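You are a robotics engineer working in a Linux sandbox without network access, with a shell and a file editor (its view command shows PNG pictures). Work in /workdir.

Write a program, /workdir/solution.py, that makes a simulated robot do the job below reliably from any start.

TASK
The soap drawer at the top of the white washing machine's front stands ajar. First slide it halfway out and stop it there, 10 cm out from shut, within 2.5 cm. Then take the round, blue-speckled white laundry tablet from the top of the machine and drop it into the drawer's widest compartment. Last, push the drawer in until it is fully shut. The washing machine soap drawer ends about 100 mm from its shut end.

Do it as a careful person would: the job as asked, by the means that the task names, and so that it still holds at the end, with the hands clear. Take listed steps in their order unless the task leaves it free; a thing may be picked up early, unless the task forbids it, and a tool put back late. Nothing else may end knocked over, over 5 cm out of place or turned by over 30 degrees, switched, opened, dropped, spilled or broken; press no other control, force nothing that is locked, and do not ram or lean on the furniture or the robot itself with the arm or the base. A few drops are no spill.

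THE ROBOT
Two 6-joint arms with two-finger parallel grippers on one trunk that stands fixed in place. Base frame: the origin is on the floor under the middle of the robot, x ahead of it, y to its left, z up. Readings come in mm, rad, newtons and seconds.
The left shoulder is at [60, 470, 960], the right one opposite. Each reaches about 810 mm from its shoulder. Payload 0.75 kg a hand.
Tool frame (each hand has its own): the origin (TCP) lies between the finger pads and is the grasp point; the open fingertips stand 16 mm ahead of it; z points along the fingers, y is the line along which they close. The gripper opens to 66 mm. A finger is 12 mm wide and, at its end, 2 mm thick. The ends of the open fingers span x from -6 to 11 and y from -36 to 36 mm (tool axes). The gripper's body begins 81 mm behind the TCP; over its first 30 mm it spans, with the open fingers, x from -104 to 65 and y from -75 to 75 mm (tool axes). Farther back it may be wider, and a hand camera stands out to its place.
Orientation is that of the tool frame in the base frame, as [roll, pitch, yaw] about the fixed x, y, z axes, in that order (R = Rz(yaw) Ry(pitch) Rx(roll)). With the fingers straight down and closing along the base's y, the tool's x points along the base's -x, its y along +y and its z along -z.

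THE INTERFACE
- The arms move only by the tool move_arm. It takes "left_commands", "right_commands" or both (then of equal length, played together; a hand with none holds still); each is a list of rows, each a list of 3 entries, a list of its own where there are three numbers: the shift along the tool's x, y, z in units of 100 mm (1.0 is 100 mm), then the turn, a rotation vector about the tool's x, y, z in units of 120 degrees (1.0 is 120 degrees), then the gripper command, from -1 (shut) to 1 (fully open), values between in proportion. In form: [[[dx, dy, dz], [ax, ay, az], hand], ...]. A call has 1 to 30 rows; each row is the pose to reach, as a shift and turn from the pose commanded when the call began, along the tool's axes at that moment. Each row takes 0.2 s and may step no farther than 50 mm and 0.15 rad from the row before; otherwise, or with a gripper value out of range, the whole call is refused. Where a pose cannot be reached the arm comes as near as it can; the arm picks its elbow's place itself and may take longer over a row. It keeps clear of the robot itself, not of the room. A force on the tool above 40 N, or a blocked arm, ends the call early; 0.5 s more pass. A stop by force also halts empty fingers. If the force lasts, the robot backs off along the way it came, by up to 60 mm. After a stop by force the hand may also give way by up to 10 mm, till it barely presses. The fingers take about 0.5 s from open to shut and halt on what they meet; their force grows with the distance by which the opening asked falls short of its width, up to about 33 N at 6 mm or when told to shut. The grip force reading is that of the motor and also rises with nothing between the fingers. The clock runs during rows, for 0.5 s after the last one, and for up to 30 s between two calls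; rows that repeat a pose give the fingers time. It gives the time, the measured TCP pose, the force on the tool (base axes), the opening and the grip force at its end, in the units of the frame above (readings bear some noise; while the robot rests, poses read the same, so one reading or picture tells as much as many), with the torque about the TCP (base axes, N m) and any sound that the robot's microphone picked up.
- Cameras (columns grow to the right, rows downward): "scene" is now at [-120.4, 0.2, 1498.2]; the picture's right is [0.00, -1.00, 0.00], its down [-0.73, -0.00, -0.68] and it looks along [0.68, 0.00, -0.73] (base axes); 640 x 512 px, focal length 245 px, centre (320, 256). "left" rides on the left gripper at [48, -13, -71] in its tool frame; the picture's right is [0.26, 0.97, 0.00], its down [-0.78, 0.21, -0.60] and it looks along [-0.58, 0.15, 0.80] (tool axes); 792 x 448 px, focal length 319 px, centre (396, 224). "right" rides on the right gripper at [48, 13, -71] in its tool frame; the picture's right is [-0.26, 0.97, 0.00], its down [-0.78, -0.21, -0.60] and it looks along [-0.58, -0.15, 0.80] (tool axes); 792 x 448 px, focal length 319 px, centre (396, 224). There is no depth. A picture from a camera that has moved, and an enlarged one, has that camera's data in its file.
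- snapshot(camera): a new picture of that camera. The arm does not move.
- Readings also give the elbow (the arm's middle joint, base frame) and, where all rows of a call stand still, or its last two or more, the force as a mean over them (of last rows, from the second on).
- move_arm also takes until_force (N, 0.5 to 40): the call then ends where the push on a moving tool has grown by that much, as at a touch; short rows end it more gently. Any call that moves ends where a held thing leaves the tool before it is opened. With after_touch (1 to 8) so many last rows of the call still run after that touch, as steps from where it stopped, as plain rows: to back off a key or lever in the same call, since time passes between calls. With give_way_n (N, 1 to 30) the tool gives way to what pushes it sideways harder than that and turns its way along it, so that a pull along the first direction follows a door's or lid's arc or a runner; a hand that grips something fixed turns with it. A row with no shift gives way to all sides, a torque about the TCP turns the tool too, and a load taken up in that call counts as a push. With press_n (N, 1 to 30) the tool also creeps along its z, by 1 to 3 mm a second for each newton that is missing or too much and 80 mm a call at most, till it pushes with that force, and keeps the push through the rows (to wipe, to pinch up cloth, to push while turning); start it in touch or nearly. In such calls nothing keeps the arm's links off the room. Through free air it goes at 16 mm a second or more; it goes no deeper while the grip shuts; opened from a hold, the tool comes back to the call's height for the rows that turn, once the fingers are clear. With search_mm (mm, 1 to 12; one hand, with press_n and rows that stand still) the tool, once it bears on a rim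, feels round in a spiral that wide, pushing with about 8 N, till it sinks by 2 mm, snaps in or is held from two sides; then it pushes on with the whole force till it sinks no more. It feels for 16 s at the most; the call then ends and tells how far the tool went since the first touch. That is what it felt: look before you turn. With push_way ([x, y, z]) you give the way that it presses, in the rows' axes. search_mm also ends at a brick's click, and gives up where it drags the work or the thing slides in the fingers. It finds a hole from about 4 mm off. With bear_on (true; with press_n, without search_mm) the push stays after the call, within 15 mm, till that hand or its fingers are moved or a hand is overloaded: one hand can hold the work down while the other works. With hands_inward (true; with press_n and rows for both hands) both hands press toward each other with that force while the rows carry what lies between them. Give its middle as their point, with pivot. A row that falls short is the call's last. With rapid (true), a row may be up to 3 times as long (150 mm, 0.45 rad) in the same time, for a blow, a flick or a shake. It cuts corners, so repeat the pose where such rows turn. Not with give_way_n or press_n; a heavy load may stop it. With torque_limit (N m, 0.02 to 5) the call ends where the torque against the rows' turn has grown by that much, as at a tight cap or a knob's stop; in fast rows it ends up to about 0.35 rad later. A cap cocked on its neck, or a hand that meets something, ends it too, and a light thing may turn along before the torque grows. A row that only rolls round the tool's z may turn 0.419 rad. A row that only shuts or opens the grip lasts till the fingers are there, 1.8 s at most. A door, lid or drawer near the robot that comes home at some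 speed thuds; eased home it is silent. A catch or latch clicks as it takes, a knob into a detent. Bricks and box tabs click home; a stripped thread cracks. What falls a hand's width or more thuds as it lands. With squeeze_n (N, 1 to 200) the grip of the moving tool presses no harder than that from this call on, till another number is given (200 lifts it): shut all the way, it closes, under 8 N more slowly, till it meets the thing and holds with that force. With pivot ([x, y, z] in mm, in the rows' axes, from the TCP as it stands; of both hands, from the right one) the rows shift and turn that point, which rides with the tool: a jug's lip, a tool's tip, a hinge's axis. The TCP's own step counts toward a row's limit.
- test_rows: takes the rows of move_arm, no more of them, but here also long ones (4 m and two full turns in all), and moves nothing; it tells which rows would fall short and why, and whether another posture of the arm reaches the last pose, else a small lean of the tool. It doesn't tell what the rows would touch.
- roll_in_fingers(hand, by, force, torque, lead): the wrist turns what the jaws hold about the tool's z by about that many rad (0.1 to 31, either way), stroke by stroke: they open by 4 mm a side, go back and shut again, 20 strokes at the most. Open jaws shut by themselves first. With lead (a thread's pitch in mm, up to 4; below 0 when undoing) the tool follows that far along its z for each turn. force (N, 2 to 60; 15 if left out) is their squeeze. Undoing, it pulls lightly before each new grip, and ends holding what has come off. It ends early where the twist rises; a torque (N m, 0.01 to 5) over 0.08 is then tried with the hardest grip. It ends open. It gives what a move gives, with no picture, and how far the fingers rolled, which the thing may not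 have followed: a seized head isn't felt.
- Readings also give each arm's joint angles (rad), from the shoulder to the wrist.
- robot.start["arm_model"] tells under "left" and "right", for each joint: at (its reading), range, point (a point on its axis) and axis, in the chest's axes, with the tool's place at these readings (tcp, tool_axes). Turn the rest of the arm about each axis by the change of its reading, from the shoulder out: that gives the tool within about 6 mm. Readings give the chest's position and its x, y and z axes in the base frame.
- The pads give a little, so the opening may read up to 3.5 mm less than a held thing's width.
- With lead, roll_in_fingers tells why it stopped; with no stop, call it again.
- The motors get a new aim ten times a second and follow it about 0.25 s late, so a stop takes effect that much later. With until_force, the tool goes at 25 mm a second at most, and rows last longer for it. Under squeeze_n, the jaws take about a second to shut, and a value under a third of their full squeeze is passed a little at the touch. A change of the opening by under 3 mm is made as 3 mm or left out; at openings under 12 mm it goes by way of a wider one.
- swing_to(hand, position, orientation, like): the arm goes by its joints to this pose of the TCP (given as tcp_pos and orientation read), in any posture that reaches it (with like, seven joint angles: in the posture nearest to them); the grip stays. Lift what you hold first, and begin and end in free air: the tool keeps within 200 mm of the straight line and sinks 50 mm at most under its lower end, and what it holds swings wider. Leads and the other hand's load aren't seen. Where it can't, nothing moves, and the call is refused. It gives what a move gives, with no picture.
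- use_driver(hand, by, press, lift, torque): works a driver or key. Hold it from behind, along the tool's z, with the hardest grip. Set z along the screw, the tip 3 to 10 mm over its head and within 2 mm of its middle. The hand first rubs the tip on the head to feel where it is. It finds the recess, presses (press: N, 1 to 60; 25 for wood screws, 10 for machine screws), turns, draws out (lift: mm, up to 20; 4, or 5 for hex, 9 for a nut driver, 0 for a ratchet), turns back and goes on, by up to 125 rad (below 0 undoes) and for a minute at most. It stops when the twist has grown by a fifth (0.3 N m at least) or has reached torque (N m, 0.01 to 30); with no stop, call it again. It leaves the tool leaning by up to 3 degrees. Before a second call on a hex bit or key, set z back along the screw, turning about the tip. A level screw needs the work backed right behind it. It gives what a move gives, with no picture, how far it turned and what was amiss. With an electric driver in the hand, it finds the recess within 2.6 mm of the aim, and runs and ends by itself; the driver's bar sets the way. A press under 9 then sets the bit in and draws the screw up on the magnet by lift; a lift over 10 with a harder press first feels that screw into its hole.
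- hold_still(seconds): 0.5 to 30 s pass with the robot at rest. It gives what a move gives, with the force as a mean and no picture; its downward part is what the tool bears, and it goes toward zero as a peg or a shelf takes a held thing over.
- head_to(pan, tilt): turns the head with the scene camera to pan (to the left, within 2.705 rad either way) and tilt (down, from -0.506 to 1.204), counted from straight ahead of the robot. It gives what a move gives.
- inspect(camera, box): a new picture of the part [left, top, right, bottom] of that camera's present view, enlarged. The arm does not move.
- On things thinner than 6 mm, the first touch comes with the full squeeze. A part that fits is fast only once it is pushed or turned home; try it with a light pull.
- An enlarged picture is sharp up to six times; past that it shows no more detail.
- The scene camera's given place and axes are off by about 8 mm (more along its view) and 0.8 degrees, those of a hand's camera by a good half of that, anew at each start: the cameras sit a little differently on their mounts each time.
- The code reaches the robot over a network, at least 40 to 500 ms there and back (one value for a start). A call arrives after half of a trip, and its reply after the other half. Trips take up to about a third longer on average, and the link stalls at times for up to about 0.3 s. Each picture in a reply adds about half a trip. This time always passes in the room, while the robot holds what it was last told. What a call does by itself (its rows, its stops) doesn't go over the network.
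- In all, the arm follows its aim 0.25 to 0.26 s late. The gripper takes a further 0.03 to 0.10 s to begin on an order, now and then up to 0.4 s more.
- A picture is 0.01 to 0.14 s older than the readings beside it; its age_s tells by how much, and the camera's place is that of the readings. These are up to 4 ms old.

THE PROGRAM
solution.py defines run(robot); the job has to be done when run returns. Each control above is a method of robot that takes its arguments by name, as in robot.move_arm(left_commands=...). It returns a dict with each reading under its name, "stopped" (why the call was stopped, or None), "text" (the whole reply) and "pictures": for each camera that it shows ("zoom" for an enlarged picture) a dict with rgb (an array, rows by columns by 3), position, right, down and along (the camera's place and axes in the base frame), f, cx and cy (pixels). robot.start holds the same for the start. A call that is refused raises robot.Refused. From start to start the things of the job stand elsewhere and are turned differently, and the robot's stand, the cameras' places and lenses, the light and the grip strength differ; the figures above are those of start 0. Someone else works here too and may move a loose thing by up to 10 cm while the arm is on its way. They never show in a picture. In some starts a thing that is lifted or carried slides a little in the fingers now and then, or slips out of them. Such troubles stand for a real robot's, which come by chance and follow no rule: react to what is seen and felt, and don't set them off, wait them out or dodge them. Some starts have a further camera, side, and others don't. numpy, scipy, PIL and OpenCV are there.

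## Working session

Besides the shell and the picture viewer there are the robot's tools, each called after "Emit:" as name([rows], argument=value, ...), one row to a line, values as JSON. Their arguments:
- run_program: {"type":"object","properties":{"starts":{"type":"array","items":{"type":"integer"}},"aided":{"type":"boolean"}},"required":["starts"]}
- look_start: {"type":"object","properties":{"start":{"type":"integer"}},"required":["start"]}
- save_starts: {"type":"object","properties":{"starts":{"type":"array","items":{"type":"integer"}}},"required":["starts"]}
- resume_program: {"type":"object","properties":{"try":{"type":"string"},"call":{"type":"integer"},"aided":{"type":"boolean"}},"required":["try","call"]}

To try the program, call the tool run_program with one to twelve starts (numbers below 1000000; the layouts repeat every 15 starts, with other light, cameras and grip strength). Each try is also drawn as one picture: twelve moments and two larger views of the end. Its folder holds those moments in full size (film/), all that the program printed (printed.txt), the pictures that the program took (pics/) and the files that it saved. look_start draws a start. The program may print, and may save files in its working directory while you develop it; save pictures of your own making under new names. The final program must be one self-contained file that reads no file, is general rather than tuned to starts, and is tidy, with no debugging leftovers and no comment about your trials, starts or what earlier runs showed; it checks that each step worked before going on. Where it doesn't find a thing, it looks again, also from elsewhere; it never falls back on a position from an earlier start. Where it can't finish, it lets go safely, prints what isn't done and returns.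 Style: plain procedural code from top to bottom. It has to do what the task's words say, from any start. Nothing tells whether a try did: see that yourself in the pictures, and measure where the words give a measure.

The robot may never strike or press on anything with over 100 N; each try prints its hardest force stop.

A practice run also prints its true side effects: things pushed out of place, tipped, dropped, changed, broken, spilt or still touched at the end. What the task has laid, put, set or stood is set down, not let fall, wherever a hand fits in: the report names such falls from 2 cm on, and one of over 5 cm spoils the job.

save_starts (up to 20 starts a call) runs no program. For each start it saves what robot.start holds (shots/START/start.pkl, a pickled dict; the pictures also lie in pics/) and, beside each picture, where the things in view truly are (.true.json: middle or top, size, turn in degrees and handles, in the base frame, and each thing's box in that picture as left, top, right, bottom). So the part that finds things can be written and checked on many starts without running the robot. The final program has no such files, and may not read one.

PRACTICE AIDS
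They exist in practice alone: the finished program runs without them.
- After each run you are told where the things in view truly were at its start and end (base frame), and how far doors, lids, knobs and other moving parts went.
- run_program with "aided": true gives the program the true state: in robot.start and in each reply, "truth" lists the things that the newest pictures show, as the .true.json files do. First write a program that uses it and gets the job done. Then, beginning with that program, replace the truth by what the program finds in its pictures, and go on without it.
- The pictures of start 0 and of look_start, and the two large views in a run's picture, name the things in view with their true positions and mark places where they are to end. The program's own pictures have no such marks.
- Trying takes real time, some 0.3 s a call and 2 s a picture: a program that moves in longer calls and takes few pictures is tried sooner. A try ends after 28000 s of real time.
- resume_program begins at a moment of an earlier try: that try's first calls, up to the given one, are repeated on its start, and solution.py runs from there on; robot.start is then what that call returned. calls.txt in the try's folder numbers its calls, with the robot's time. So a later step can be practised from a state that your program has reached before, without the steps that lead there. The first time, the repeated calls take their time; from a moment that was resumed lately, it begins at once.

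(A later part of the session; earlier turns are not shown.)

View /workdir/pics/scenes0.png

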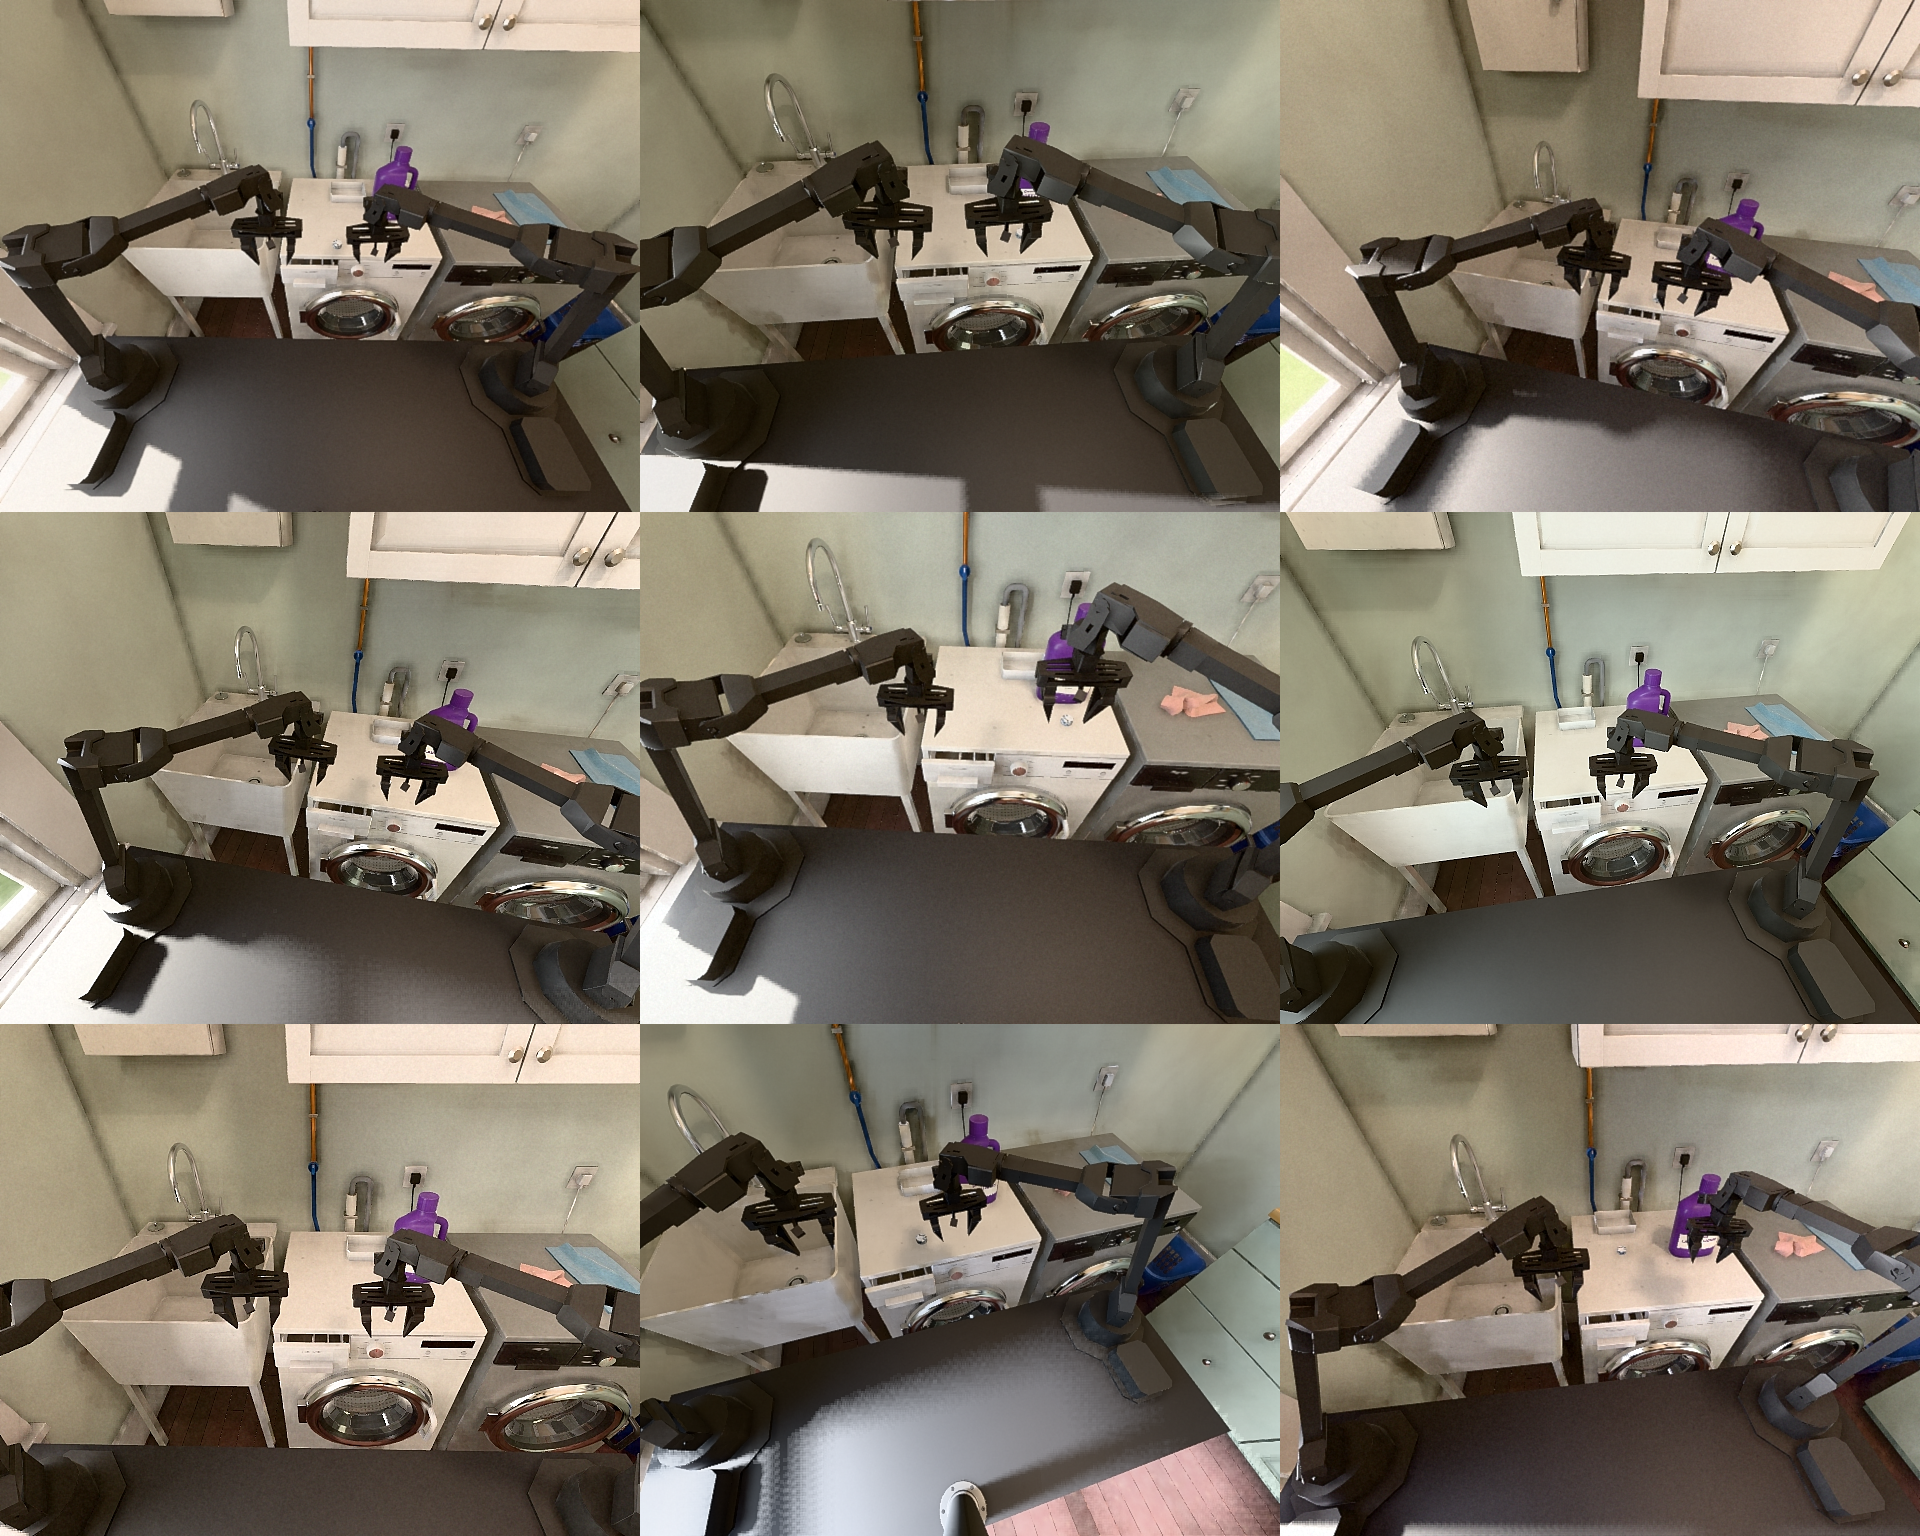

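View /workdir/pics/scenes1.png

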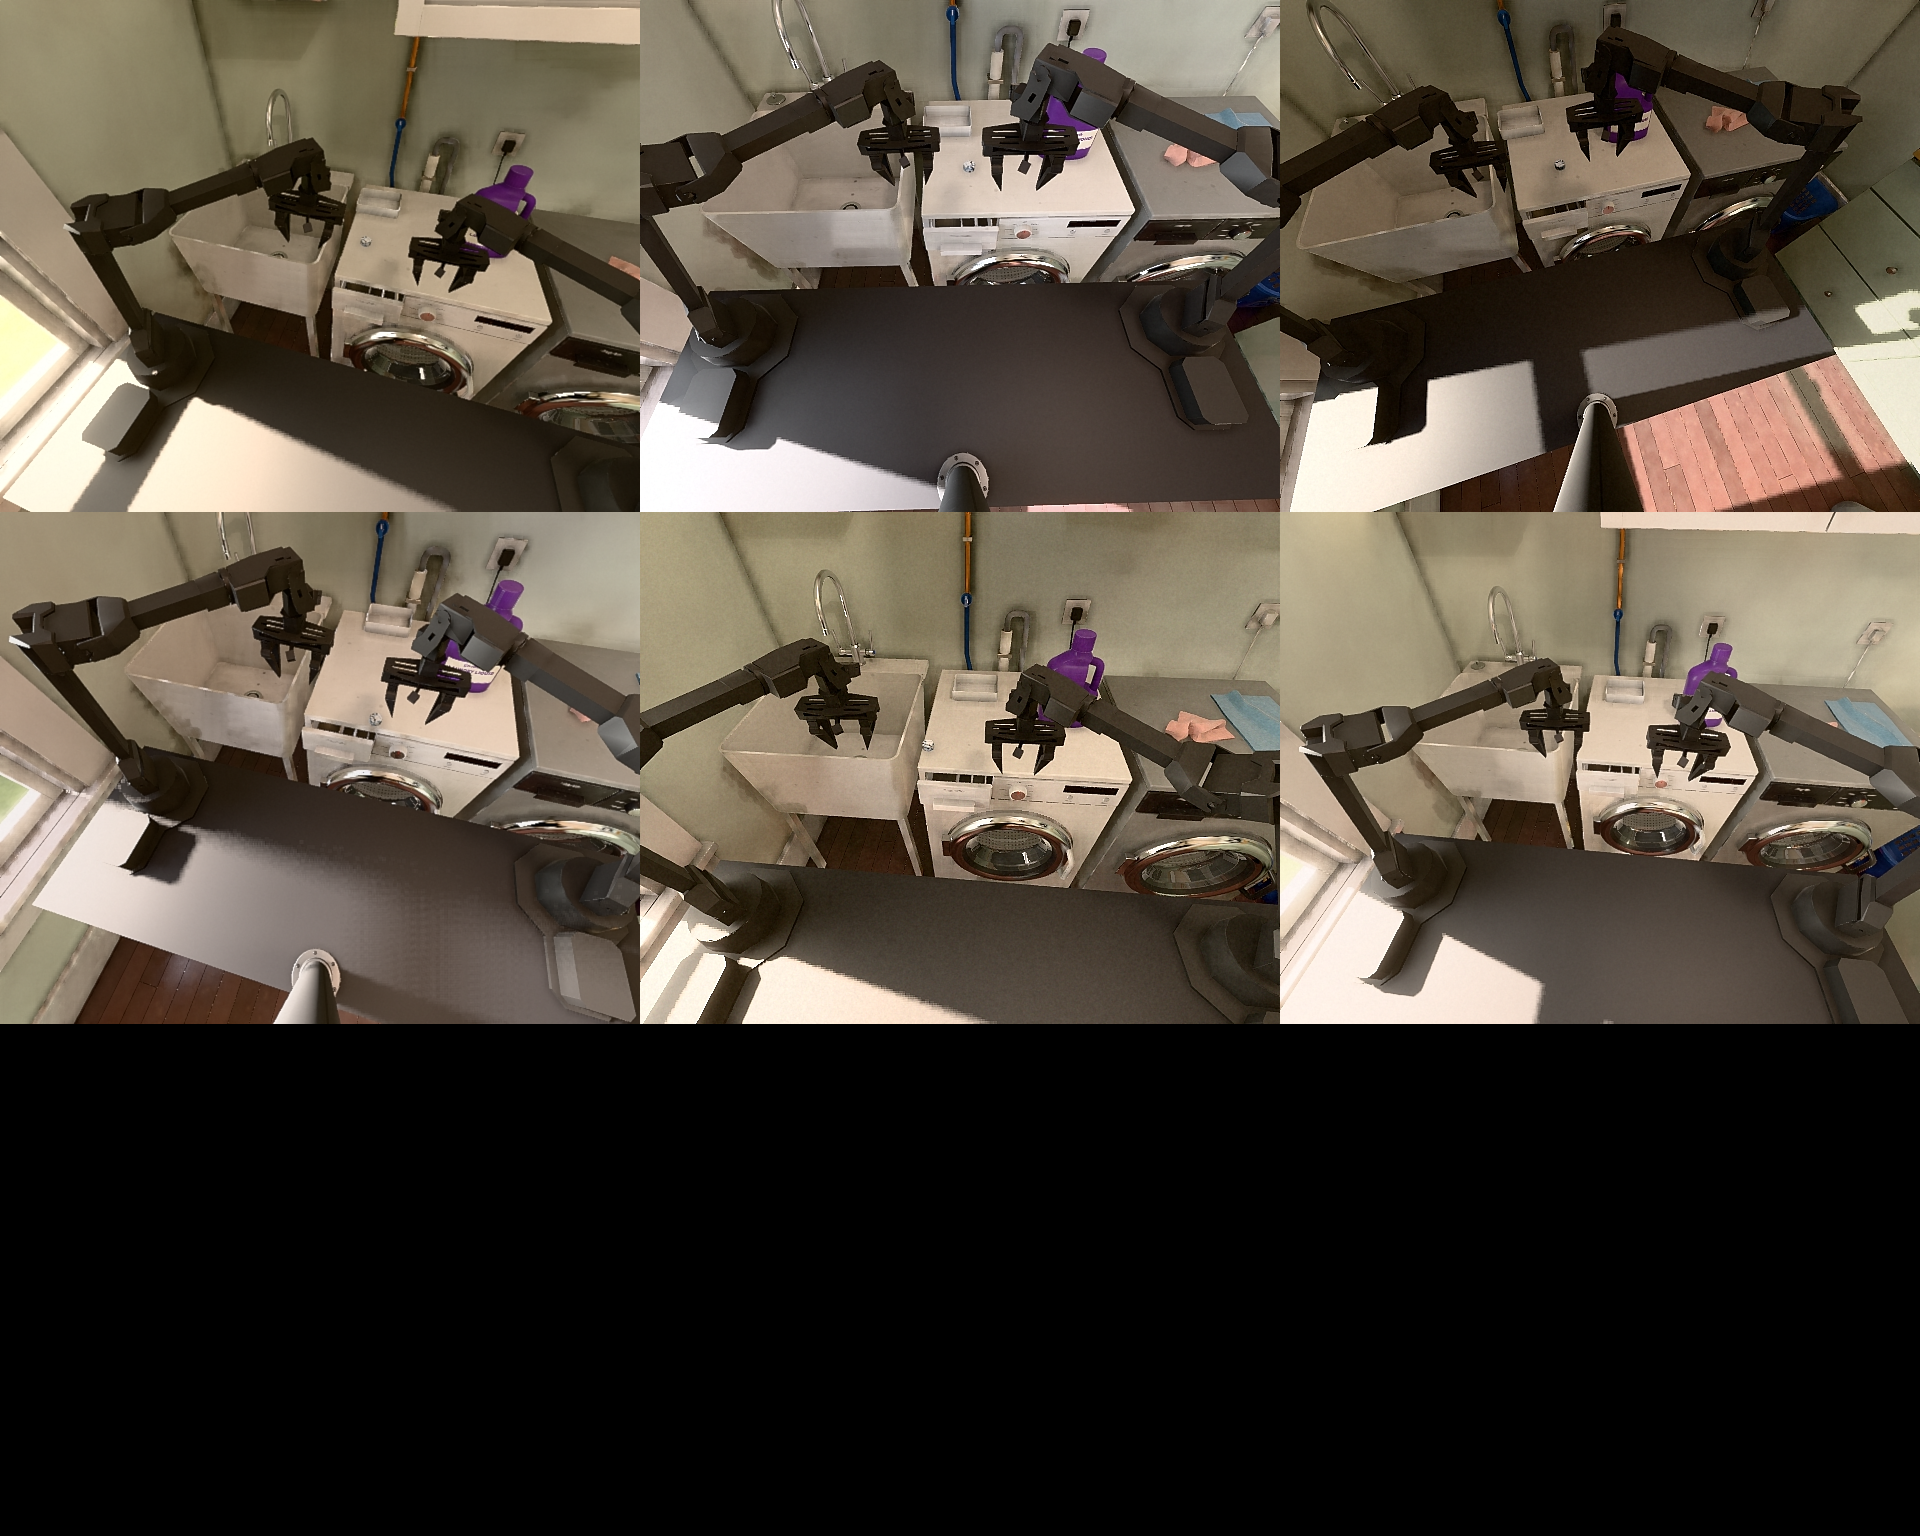

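```bash
cd /workdir; python3 -c "
from PIL import Image
W=Image.new('RGB',(760*2,568*2))
for i,s in enumerate([1,2,3,4]):
    im=Image.open(f'/workdir/shots/{s}/pics/000_side.png'); print(im.size)
    W.paste(im,((i%2)*760,(i//2)*568))
W.save(f'/workdir/pics/sides.png')
"
```

```text
(760, 568)
(760, 568)
(760, 568)
(760, 568)
```

View /workdir/pics/sides.png

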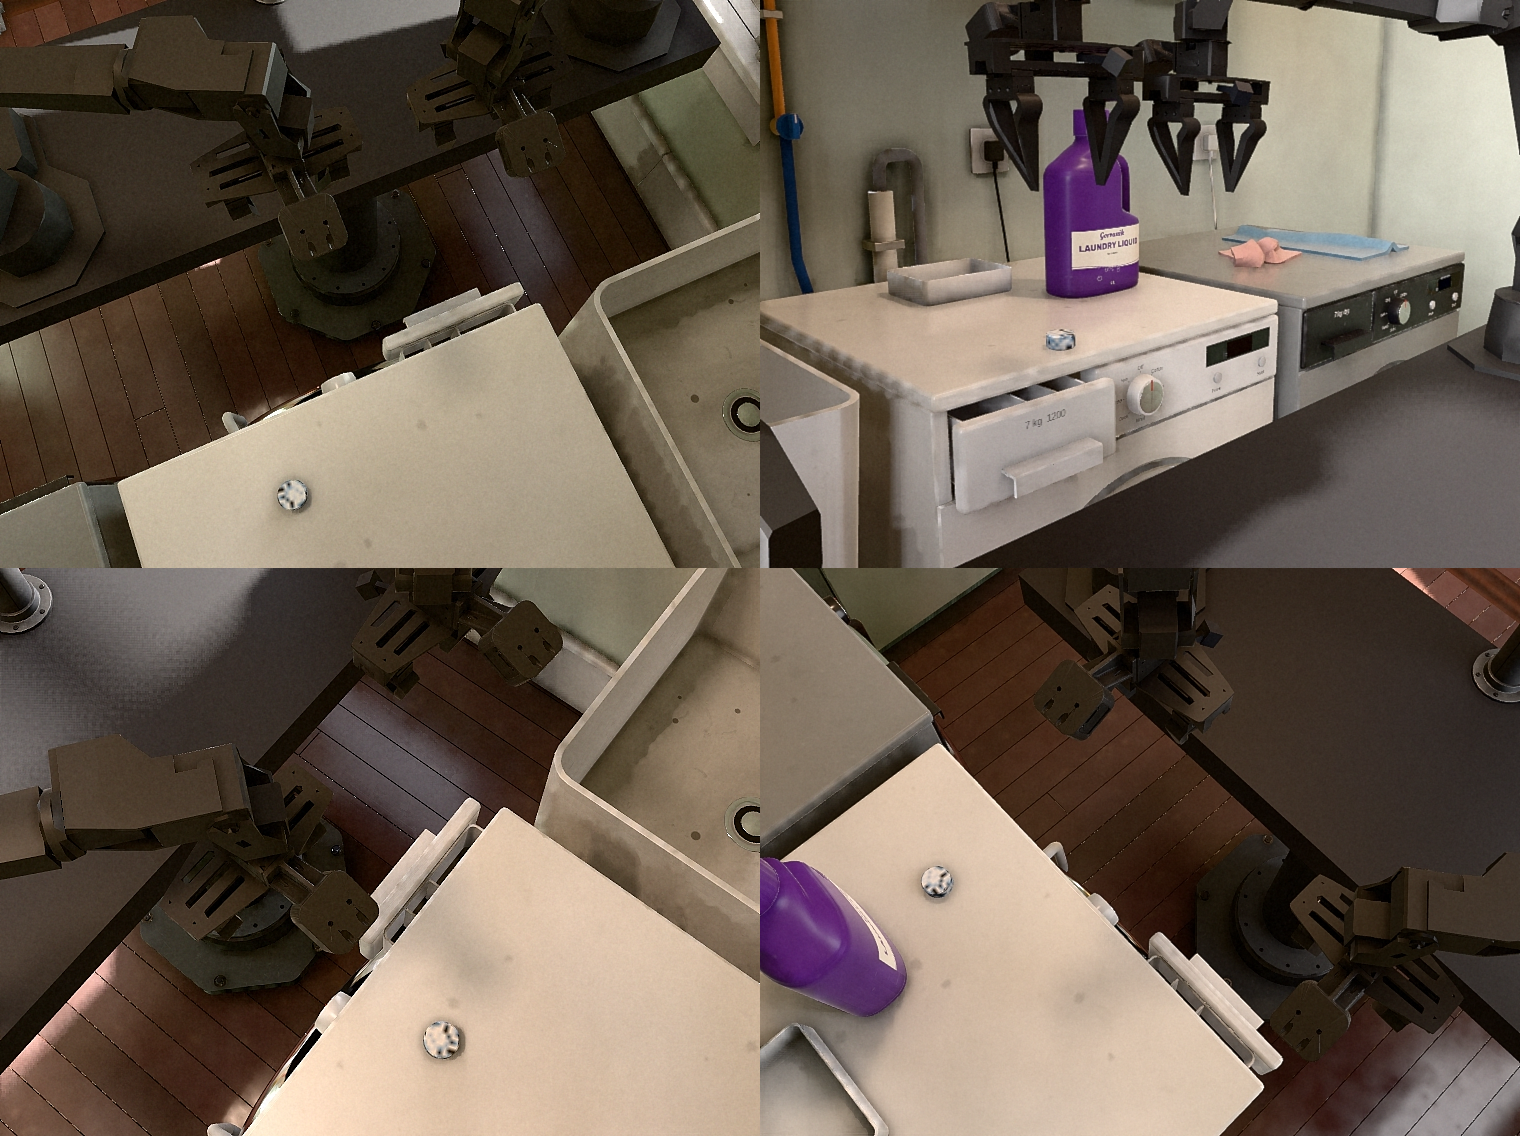

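```bash
mkdir -p /workdir/dev; cd /workdir; cat > dev/base.py <<'EOF'
import numpy as np, pickle
from scipy.spatial.transform import Rotation as Rot
DOWN = np.diag([-1.,1.,-1.])
def pose(r,h):
    return np.array(r[h+'_tcp_pos'],float), Rot.from_euler('xyz', r[h+'_orientation']).as_matrix()
def rows_to(p0,R0,p1,R1,grip,step=30.,turn=0.12,hold=1,n=None):
    d=R0.T@(np.asarray(p1,float)-p0); w=Rot.from_matrix(R0.T@R1).as_rotvec()
    if n is None: n=int(max(1,np.ceil(np.linalg.norm(d)/step),np.ceil(np.linalg.norm(w)/turn)))
    rows=[[list(d*k/n/100),list(w*k/n/np.radians(120)),grip] for k in range(1,n+1)]
    return rows+[rows[-1]]*hold
def brief(r,h):
    return f"t={r['clock']} p={r[h+'_tcp_pos']} o={r[h+'_orientation']} F={r[h+'_ft_force']} w={r[h+'_grip_width']} ff={r[h+'_finger_force']} stop={r['stopped']} pics={list(r.get('pictures',{}))}"
EOF
cat dev/base.py > solution.py; cat >> solution.py <<'EOF'
def run(robot):
    r=robot.start
    log=[]
    pl,Rl=pose(r,'left'); pr,Rr=pose(r,'right')
    r=robot.move_arm(left_commands=rows_to(pl,Rl,[300,400,1100],DOWN,1,n=12),right_commands=rows_to(pr,Rr,[300,-450,1100],DOWN,1,n=12))
    print(r['text']); print(r.keys()); log.append(r)
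    r=robot.head_to(pan=0,tilt=0.8); print(r['text']); log.append(r)
    r=robot.snapshot(camera='scene'); print(r['text']); print(r.keys()); log.append(r)
    r=robot.inspect(camera='scene',box=[250,150,450,310]); print(r['text']); log.append(r)
    print({k:v for k,v in r['pictures']['zoom'].items() if k!='rgb'}, r['pictures']['zoom']['rgb'].shape)
    r=robot.inspect(camera='scene',box=[260,230,360,310]); print(r['text']); log.append(r)
    r=robot.hold_still(seconds=0.5)
    for tgt in ([380,60,980],[400,60,900],[330,60,900]):
        pl,Rl=pose(r,'left')
        r=robot.move_arm(left_commands=rows_to(pl,Rl,tgt,DOWN,1)); print(tgt,brief(r,'left')); log.append(r)
    pl,Rl=pose(r,'left')
    r=robot.move_arm(left_commands=rows_to(pl,Rl,pl,Rl,-1,n=1,hold=3)); print(brief(r,'left')); log.append(r)
    pickle.dump(log,open('log.pkl','wb'))
EOF
```

```text
(no output)
```

Emit:
run_program(starts=[2], aided=true)

```text
start 2: the program ran to its end; ended at 15 s after 10 calls; force stops 0; side effects: none; picture: runs/002_start2/film.png
truly, at the start (base frame, mm): washing machine soap drawer middle [477.0, 36.0, 770.0], slid to 40.0 (shut 0.0, open 200.0); laundry tablet middle [480.0, -51.0, 859.0], turned 52.0 degrees; washing machine soap drawer inside top [500.0, 80.0, 741.0], turned -90.0 degrees; washing machine program dial middle [426.0, -145.0, 776.0], turned to 0.0 degrees (shut 0.0, open 315.0); washing machine power button middle [434.0, -300.0, 760.0], slid to -0.0 (shut 0.0, open 2.0)
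truly, at the end (base frame, mm): washing machine soap drawer middle [477.0, 36.0, 770.0], slid to 40.0 (shut 0.0, open 200.0); laundry tablet middle [480.0, -51.0, 859.0], turned 52.0 degrees; washing machine soap drawer inside top [500.0, 80.0, 741.0], turned -90.0 degrees; washing machine program dial middle [426.0, -145.0, 776.0], turned to 0.0 degrees (shut 0.0, open 315.0); washing machine start button middle [434.0, -405.0, 760.0], slid to -0.0 (shut 0.0, open 2.0); washing machine power button middle [434.0, -300.0, 760.0], slid to -0.0 (shut 0.0, open 2.0); tumble dryer water tank middle [488.0, -602.0, 768.0], slid to 0.0 (shut 0.0, open 200.0); lid middle [690.0, -290.0, 1116.0], turned -90.0 degrees; laundry detergent middle [690.0, -290.0, 991.0], turned -90.0 degrees
truly, parts that move: washing machine soap drawer slides from 0 (shut) to 200 (open) mm: 40 at the start, 40 to 40 on the way, 40 at the end; washing machine program dial turns from 0 (shut) to 315 (open) degrees: 0 at the start, 0 to 0 on the way, 0 at the end; washing machine power button slides from 0 (shut) to 2 (open) mm: -0 at the start, -0 to -0 on the way, -0 at the end; washing machine start button slides from 0 (shut) to 2 (open) mm: -0 at the start, -0 to -0 on the way, -0 at the end; tumble dryer water tank slides from 0 (shut) to 200 (open) mm: 0 at the start, 0 to 0 on the way, 0 at the end
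1
right_joint angles: [0.073, -0.365, 0.0, 1.82, 0.012, 1.695, 0.072]
right_elbow: [8.9, -473.9, 1262.0]
left joints allow a turn about the tool's z of: [3.316, -2.793]
right joints allow a turn about the tool's z of: [2.967, -2.967]
chest position: [0.0, 0.0, 960.0]
chest axes: [[1.0, 0.0, 0.0], [0.0, 1.0, 0.0], [0.0, 0.0, 1.0]]
head pan, tilt: [0.22, 0.688]
dict_keys(['stopped', 'text', 'clock', 'left_tcp_pos', 'left_orientation', 'left_ft_force', 'left_ft_torque', 'left_grip_width', 'left_finger_force', 'left_joint angles', 'left_elbow', 'right_tcp_pos', 'right_orientation', 'right_ft_force', 'right_ft_torque', 'right_grip_width', 'right_finger_force', 'right_joint angles', 'right_elbow', "left joints allow a turn about the tool's z of", "right joints allow a turn about the tool's z of", 'chest position', 'chest axes', 'head pan, tilt', 'truth', 'pictures'])
clock: 4.6
left_tcp_pos: [303.4, 399.4, 1097.5]
left_orientation: [-3.131, -0.005, -3.14]
left_ft_force: [11.1, -4.8, 6.5]
left_ft_torque: [0.08, -0.15, 0.07]
left_grip_width: 66.1
left_finger_force: 0.0
left_joint angles: [0.274, -0.34, 0.0, 1.796, 0.012, 1.689, 0.276]
left_elbow: [18.0, 482.0, 1263.0]
right_tcp_pos: [304.1, -449.5, 1096.1]
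right_orientation: [3.124, -0.011, -3.14]
right_ft_force: [6.5, 1.3, 1.3]
right_ft_torque: [-0.07, -0.46, -0.05]
right_grip_width: 66.1
right_finger_force: 0.0
right_joint angles: [0.07, -0.365, 0.0, 1.82, 0.017, 1.696, 0.07]
right_elbow: [8.9, -473.9, 1262.0]
chest position: [0.0, 0.0, 960.0]
chest axes: [[1.0, 0.0, 0.0], [0.0, 1.0, 0.0], [0.0, 0.0, 1.0]]
head pan, tilt: [0.0, 0.799]
taken
dict_keys(['stopped', 'text', 'taken', 'truth', 'pictures'])
3.20 times; it has an f, cx and cy of its own
{'position': array([-119.1,    0. , 1500.4]), 'right': array([-2.e-04, -1.e+00,  0.e+00]), 'down': array([-7.172e-01,  1.000e-04, -6.968e-01]), 'along': array([ 6.968e-01, -1.000e-04, -7.172e-01]), 'f': 802.6, 'cx': 224.0, 'cy': 339.2, 'age_s': 0.029} (512, 640, 3)
6.40 times; it has an f, cx and cy of its own
[380, 60, 980] t=10.1 p=[377.5, 60.9, 982.7] o=[3.14, 0.003, -3.141] F=[-15.8, 20.8, -8.0] w=66.1 ff=0.0 stop=None pics=[]
[400, 60, 900] t=11.6 p=[398.9, 58.9, 905.9] o=[-3.138, 0.011, 3.14] F=[3.5, -4.7, 6.2] w=66.1 ff=0.0 stop=None pics=[]
[330, 60, 900] t=13.1 p=[331.0, 63.8, 880.6] o=[3.112, -0.021, 3.14] F=[5.8, -7.7, -4.7] w=66.1 ff=0.1 stop=None pics=[]
t=15.0 p=[330.2, 63.5, 881.0] o=[3.11, -0.021, 3.14] F=[4.9, -7.6, -5.1] w=0.0 ff=25.4 stop=None pics=[]
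```

```bash
cd /workdir/runs/002_start2; ls -R . | head -50; cat calls.txt; head -30 printed.txt
```

```text
.:
calls.txt
film
film.png
log.pkl
pics
printed.txt
solution.py

./film:
00_0s.png
01_0s.png
02_5s.png
03_5s.png
04_5s.png
05_5s.png
06_10s.png
07_10s.png
08_10s.png
09_10s.png
10_15s.png
11_15s.png

./pics:
000_left.json
000_left.png
000_right.json
000_right.png
000_scene.json
000_scene.png
000_side.json
000_side.png
003_scene.json
003_scene.png
004_zoom.json
004_zoom.png
005_zoom.json
005_zoom.png
1 3.2 s move_arm
2 4.6 s head_to
3 4.8 s snapshot
4 5.0 s inspect
5 5.3 s inspect
6 6.6 s hold_still
7 10.1 s move_arm
8 11.6 s move_arm
9 13.1 s move_arm
10 15.0 s move_arm
clock: 3.2
left_tcp_pos: [303.7, 399.1, 1097.8]
left_orientation: [-3.131, -0.005, -3.14]
left_ft_force: [11.9, -5.5, 7.4]
left_ft_torque: [0.06, -0.19, 0.06]
left_grip_width: 66.1
left_finger_force: 0.1
left_joint angles: [0.274, -0.34, 0.0, 1.794, 0.012, 1.689, 0.278]
left_elbow: [18.0, 482.0, 1263.0]
right_tcp_pos: [304.5, -449.6, 1096.1]
right_orientation: [3.129, -0.009, -3.14]
right_ft_force: [9.6, 2.2, 3.0]
right_ft_torque: [-0.08, -0.35, -0.04]
right_grip_width: 66.1
right_finger_force: 0.1
right_joint angles: [0.073, -0.365, 0.0, 1.82, 0.012, 1.695, 0.072]
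right_elbow: [8.9, -473.9, 1262.0]
left joints allow a turn about the tool's z of: [3.316, -2.793]
right joints allow a turn about the tool's z of: [2.967, -2.967]
chest position: [0.0, 0.0, 960.0]
chest axes: [[1.0, 0.0, 0.0], [0.0, 1.0, 0.0], [0.0, 0.0, 1.0]]
head pan, tilt: [0.22, 0.688]
dict_keys(['stopped', 'text', 'clock', 'left_tcp_pos', 'left_orientation', 'left_ft_force', 'left_ft_torque', 'left_grip_width', 'left_finger_force', 'left_joint angles', 'left_elbow', 'right_tcp_pos', 'right_orientation', 'right_ft_force', 'right_ft_torque', 'right_grip_width', 'right_finger_force', 'right_joint angles', 'right_elbow', "left joints allow a turn about the tool's z of", "right joints allow a turn about the tool's z of", 'chest position', 'chest axes', 'head pan, tilt', 'truth', 'pictures'])
clock: 4.6
left_tcp_pos: [303.4, 399.4, 1097.5]
left_orientation: [-3.131, -0.005, -3.14]
left_ft_force: [11.1, -4.8, 6.5]
left_ft_torque: [0.08, -0.15, 0.07]
left_grip_width: 66.1
left_finger_force: 0.0
```

View /workdir/runs/002_start2/film.png

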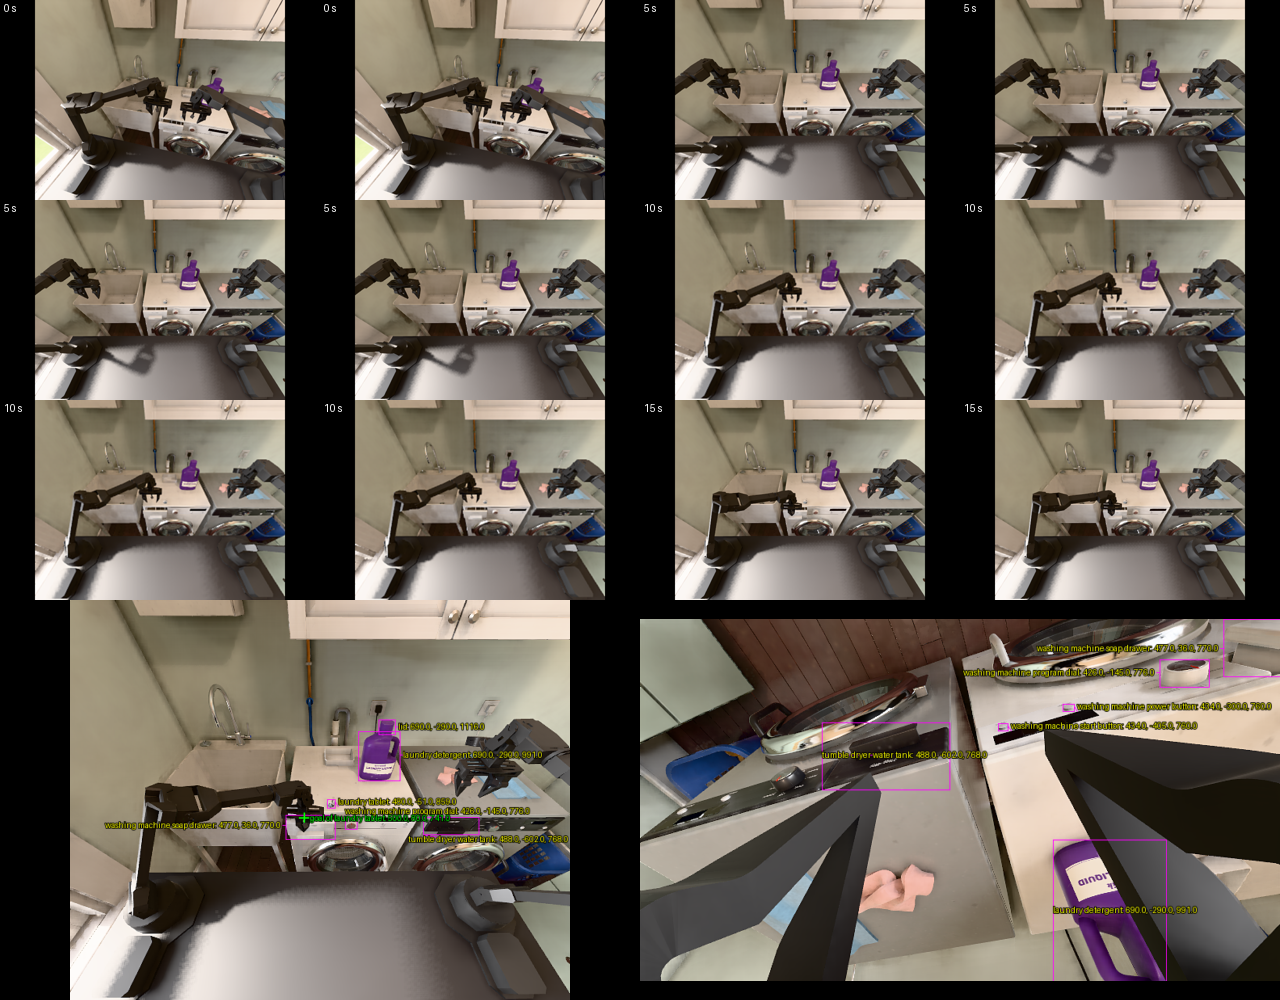

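View /workdir/runs/002_start2/pics/004_zoom.png

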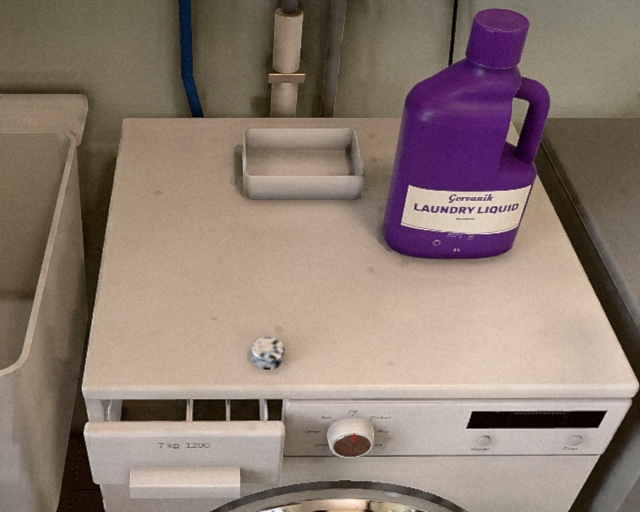

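View /workdir/runs/002_start2/pics/005_zoom.png

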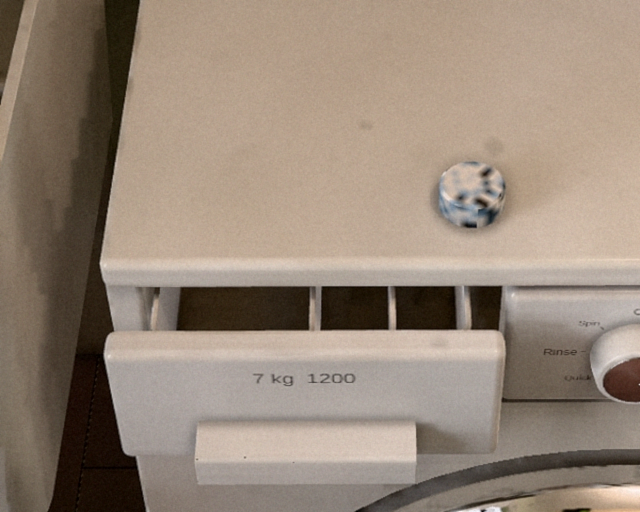

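```bash
cd /workdir; cat dev/base.py > solution.py; cat >> solution.py <<'EOF'
def Rz(a): return Rot.from_euler('z',a,degrees=True).as_matrix()
def Ry(a): return Rot.from_euler('y',a,degrees=True).as_matrix()
def Rx(a): return Rot.from_euler('x',a,degrees=True).as_matrix()
def run(robot):
    r=robot.start
    log=[]
    pl,Rl=pose(r,'left'); pr,Rr=pose(r,'right')
    r=robot.move_arm(left_commands=rows_to(pl,Rl,[300,400,1100],DOWN,1,n=12),right_commands=rows_to(pr,Rr,[300,-450,1100],DOWN,1,n=12))
    r=robot.head_to(pan=0,tilt=0.8)
    s=robot.snapshot(camera='scene'); sc=s['pictures']['scene']
    def zoom_at(p,half):
        d=np.array(p)-sc['position']; z=d@sc['along']
        u=sc['cx']+sc['f']*(d@sc['right'])/z; v=sc['cy']+sc['f']*(d@sc['down'])/z
        return robot.inspect(camera='scene',box=[int(u-half),int(v-half*.8),int(u+half),int(v+half*.8)])
    cp,cR=np.array([300,400,1100.]),DOWN
    for tgt,R,g in (([380,60,960],DOWN,1),([380,60,900],DOWN,-1),([380,60,900],Rz(90)@DOWN,0.2),([380,60,900],Rz(-90)@DOWN,0.2),([330,60,880],Ry(-25)@DOWN,1),([400,40,900],Ry(25)@DOWN,1),([400,160,880],Rz(-60)@DOWN,1)):
        r=robot.move_arm(left_commands=rows_to(cp,cR,tgt,R,g,hold=2,turn=0.14)); cp,cR=np.array(tgt,float),R
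        print(tgt,brief(r,'left'),r['left_joint angles'])
        a=robot.snapshot(camera='left'); b=zoom_at(cp+[0,0,20],55)
        log.append((r,a,b))
    pickle.dump(log,open('log.pkl','wb'))
EOF
```

```text
(no output)
```

Emit:
run_program(starts=[2], aided=true)

```text
start 2: the program ran to its end; ended at 33 s after 24 calls; force stops 0; side effects: none; picture: runs/003_start2/film.png
truly, at the start (base frame, mm): washing machine soap drawer middle [477.0, 36.0, 770.0], slid to 40.0 (shut 0.0, open 200.0); laundry tablet middle [480.0, -51.0, 859.0], turned 52.0 degrees; washing machine soap drawer inside top [500.0, 80.0, 741.0], turned -90.0 degrees; washing machine program dial middle [426.0, -145.0, 776.0], turned to 0.0 degrees (shut 0.0, open 315.0); washing machine power button middle [434.0, -300.0, 760.0], slid to -0.0 (shut 0.0, open 2.0)
truly, at the end (base frame, mm): washing machine soap drawer middle [477.0, 36.0, 770.0], slid to 40.0 (shut 0.0, open 200.0); laundry tablet middle [480.0, -51.0, 859.0], turned 52.0 degrees; washing machine soap drawer inside top [500.0, 80.0, 741.0], turned -90.0 degrees; washing machine program dial middle [426.0, -145.0, 776.0], turned to 0.0 degrees (shut 0.0, open 315.0); washing machine start button middle [434.0, -405.0, 760.0], slid to -0.0 (shut 0.0, open 2.0); washing machine power button middle [434.0, -300.0, 760.0], slid to -0.0 (shut 0.0, open 2.0); tumble dryer water tank middle [488.0, -602.0, 768.0], slid to 0.0 (shut 0.0, open 200.0); lid middle [690.0, -290.0, 1116.0], turned -90.0 degrees; laundry detergent middle [690.0, -290.0, 991.0], turned -90.0 degrees
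truly, parts that move: washing machine soap drawer slides from 0 (shut) to 200 (open) mm: 40 at the start, 40 to 40 on the way, 40 at the end; washing machine program dial turns from 0 (shut) to 315 (open) degrees: 0 at the start, 0 to 0 on the way, 0 at the end; washing machine power button slides from 0 (shut) to 2 (open) mm: -0 at the start, -0 to -0 on the way, -0 at the end; washing machine start button slides from 0 (shut) to 2 (open) mm: -0 at the start, -0 to -0 on the way, -0 at the end; tumble dryer water tank slides from 0 (shut) to 200 (open) mm: 0 at the start, 0 to 0 on the way, 0 at the end
[380, 60, 960] t=8.5 p=[380.1, 58.6, 962.4] o=[-3.136, 0.0, -3.142] F=[-15.3, 22.3, -6.8] w=66.1 ff=0.0 stop=None pics=[] [0.908, 0.609, 0.0, 0.995, 0.003, 1.534, 0.908]
[380, 60, 900] t=10.6 p=[380.6, 57.8, 907.3] o=[-3.129, 0.005, 3.142] F=[4.8, -4.5, 6.3] w=0.0 ff=25.6 stop=None pics=[] [0.909, 0.634, 0.0, 1.136, 0.003, 1.36, 0.908]
[380, 60, 900] t=15.6 p=[380.2, 58.2, 902.8] o=[3.142, -0.005, -1.574] F=[-3.0, 3.8, 0.7] w=40.0 ff=0.0 stop=None pics=[] [0.908, 0.641, 0.0, 1.14, 0.003, 1.354, 2.475]
[380, 60, 900] t=21.8 p=[380.0, 58.5, 900.6] o=[-3.142, 0.007, 1.574] F=[7.3, -10.2, 4.7] w=40.0 ff=0.0 stop=None pics=[] [0.908, 0.642, 0.0, 1.145, 0.003, 1.351, -0.66]
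[330, 60, 880] t=26.0 p=[331.1, 57.8, 875.4] o=[3.138, 0.435, 3.136] F=[7.2, -12.5, -2.2] w=66.1 ff=0.0 stop=None pics=[] [1.145, 0.471, 0.0, 1.599, -0.494, 0.944, 1.407]
[400, 40, 900] t=28.8 p=[395.2, 39.3, 901.3] o=[-3.133, -0.367, 3.131] F=[-10.1, 8.8, 0.3] w=66.1 ff=0.1 stop=None pics=[] [0.813, 1.124, 0.0, 0.272, 0.293, 1.983, 0.89]
[400, 160, 880] t=32.3 p=[393.8, 160.2, 868.8] o=[3.1, 0.011, 2.096] F=[12.7, -13.4, -2.3] w=66.1 ff=0.1 stop=None pics=[] [0.764, 0.449, 0.0, 1.593, -0.044, 1.08, -0.262]
```

```bash
cd /workdir; cat > dev/mont.py <<'EOF'
import sys
from PIL import Image, ImageDraw
def mont(files,out,cols=2,scale=1.0):
    ims=[Image.open(f).convert('RGB') for f in files]
    w=int(max(i.size[0] for i in ims)*scale); h=int(max(i.size[1] for i in ims)*scale)
    W=Image.new('RGB',(w*cols,h*((len(ims)+cols-1)//cols)))
    for k,(im,f) in enumerate(zip(ims,files)):
        im=im.resize((int(im.size[0]*scale),int(im.size[1]*scale)),Image.LANCZOS)
        ImageDraw.Draw(im).text((3,3),'/'.join(f.split('/')[-3:]),fill=(255,255,0))
        W.paste(im,((k%cols)*w,(k//cols)*h))
    W.save(out)
if __name__=='__main__':
    mont(sys.argv[4:],sys.argv[1],int(sys.argv[2]),float(sys.argv[3]))
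EOF
ls runs/003_start2/pics/*.png; python3 dev/mont.py pics/m1.png 2 1 $(ls runs/003_start2/pics/0*_left.png | tail -7); python3 dev/mont.py pics/m2.png 3 0.9 runs/003_start2/pics/0*_zoom.png
```

```text
runs/003_start2/pics/000_left.png
runs/003_start2/pics/000_right.png
runs/003_start2/pics/000_scene.png
runs/003_start2/pics/000_side.png
runs/003_start2/pics/003_scene.png
runs/003_start2/pics/005_left.png
runs/003_start2/pics/006_zoom.png
runs/003_start2/pics/009_left.png
runs/003_start2/pics/010_zoom.png
runs/003_start2/pics/012_left.png
runs/003_start2/pics/014_zoom.png
runs/003_start2/pics/017_left.png
runs/003_start2/pics/018_zoom.png
runs/003_start2/pics/020_left.png
runs/003_start2/pics/021_zoom.png
runs/003_start2/pics/024_left.png
runs/003_start2/pics/025_zoom.png
runs/003_start2/pics/027_left.png
runs/003_start2/pics/028_zoom.png
```

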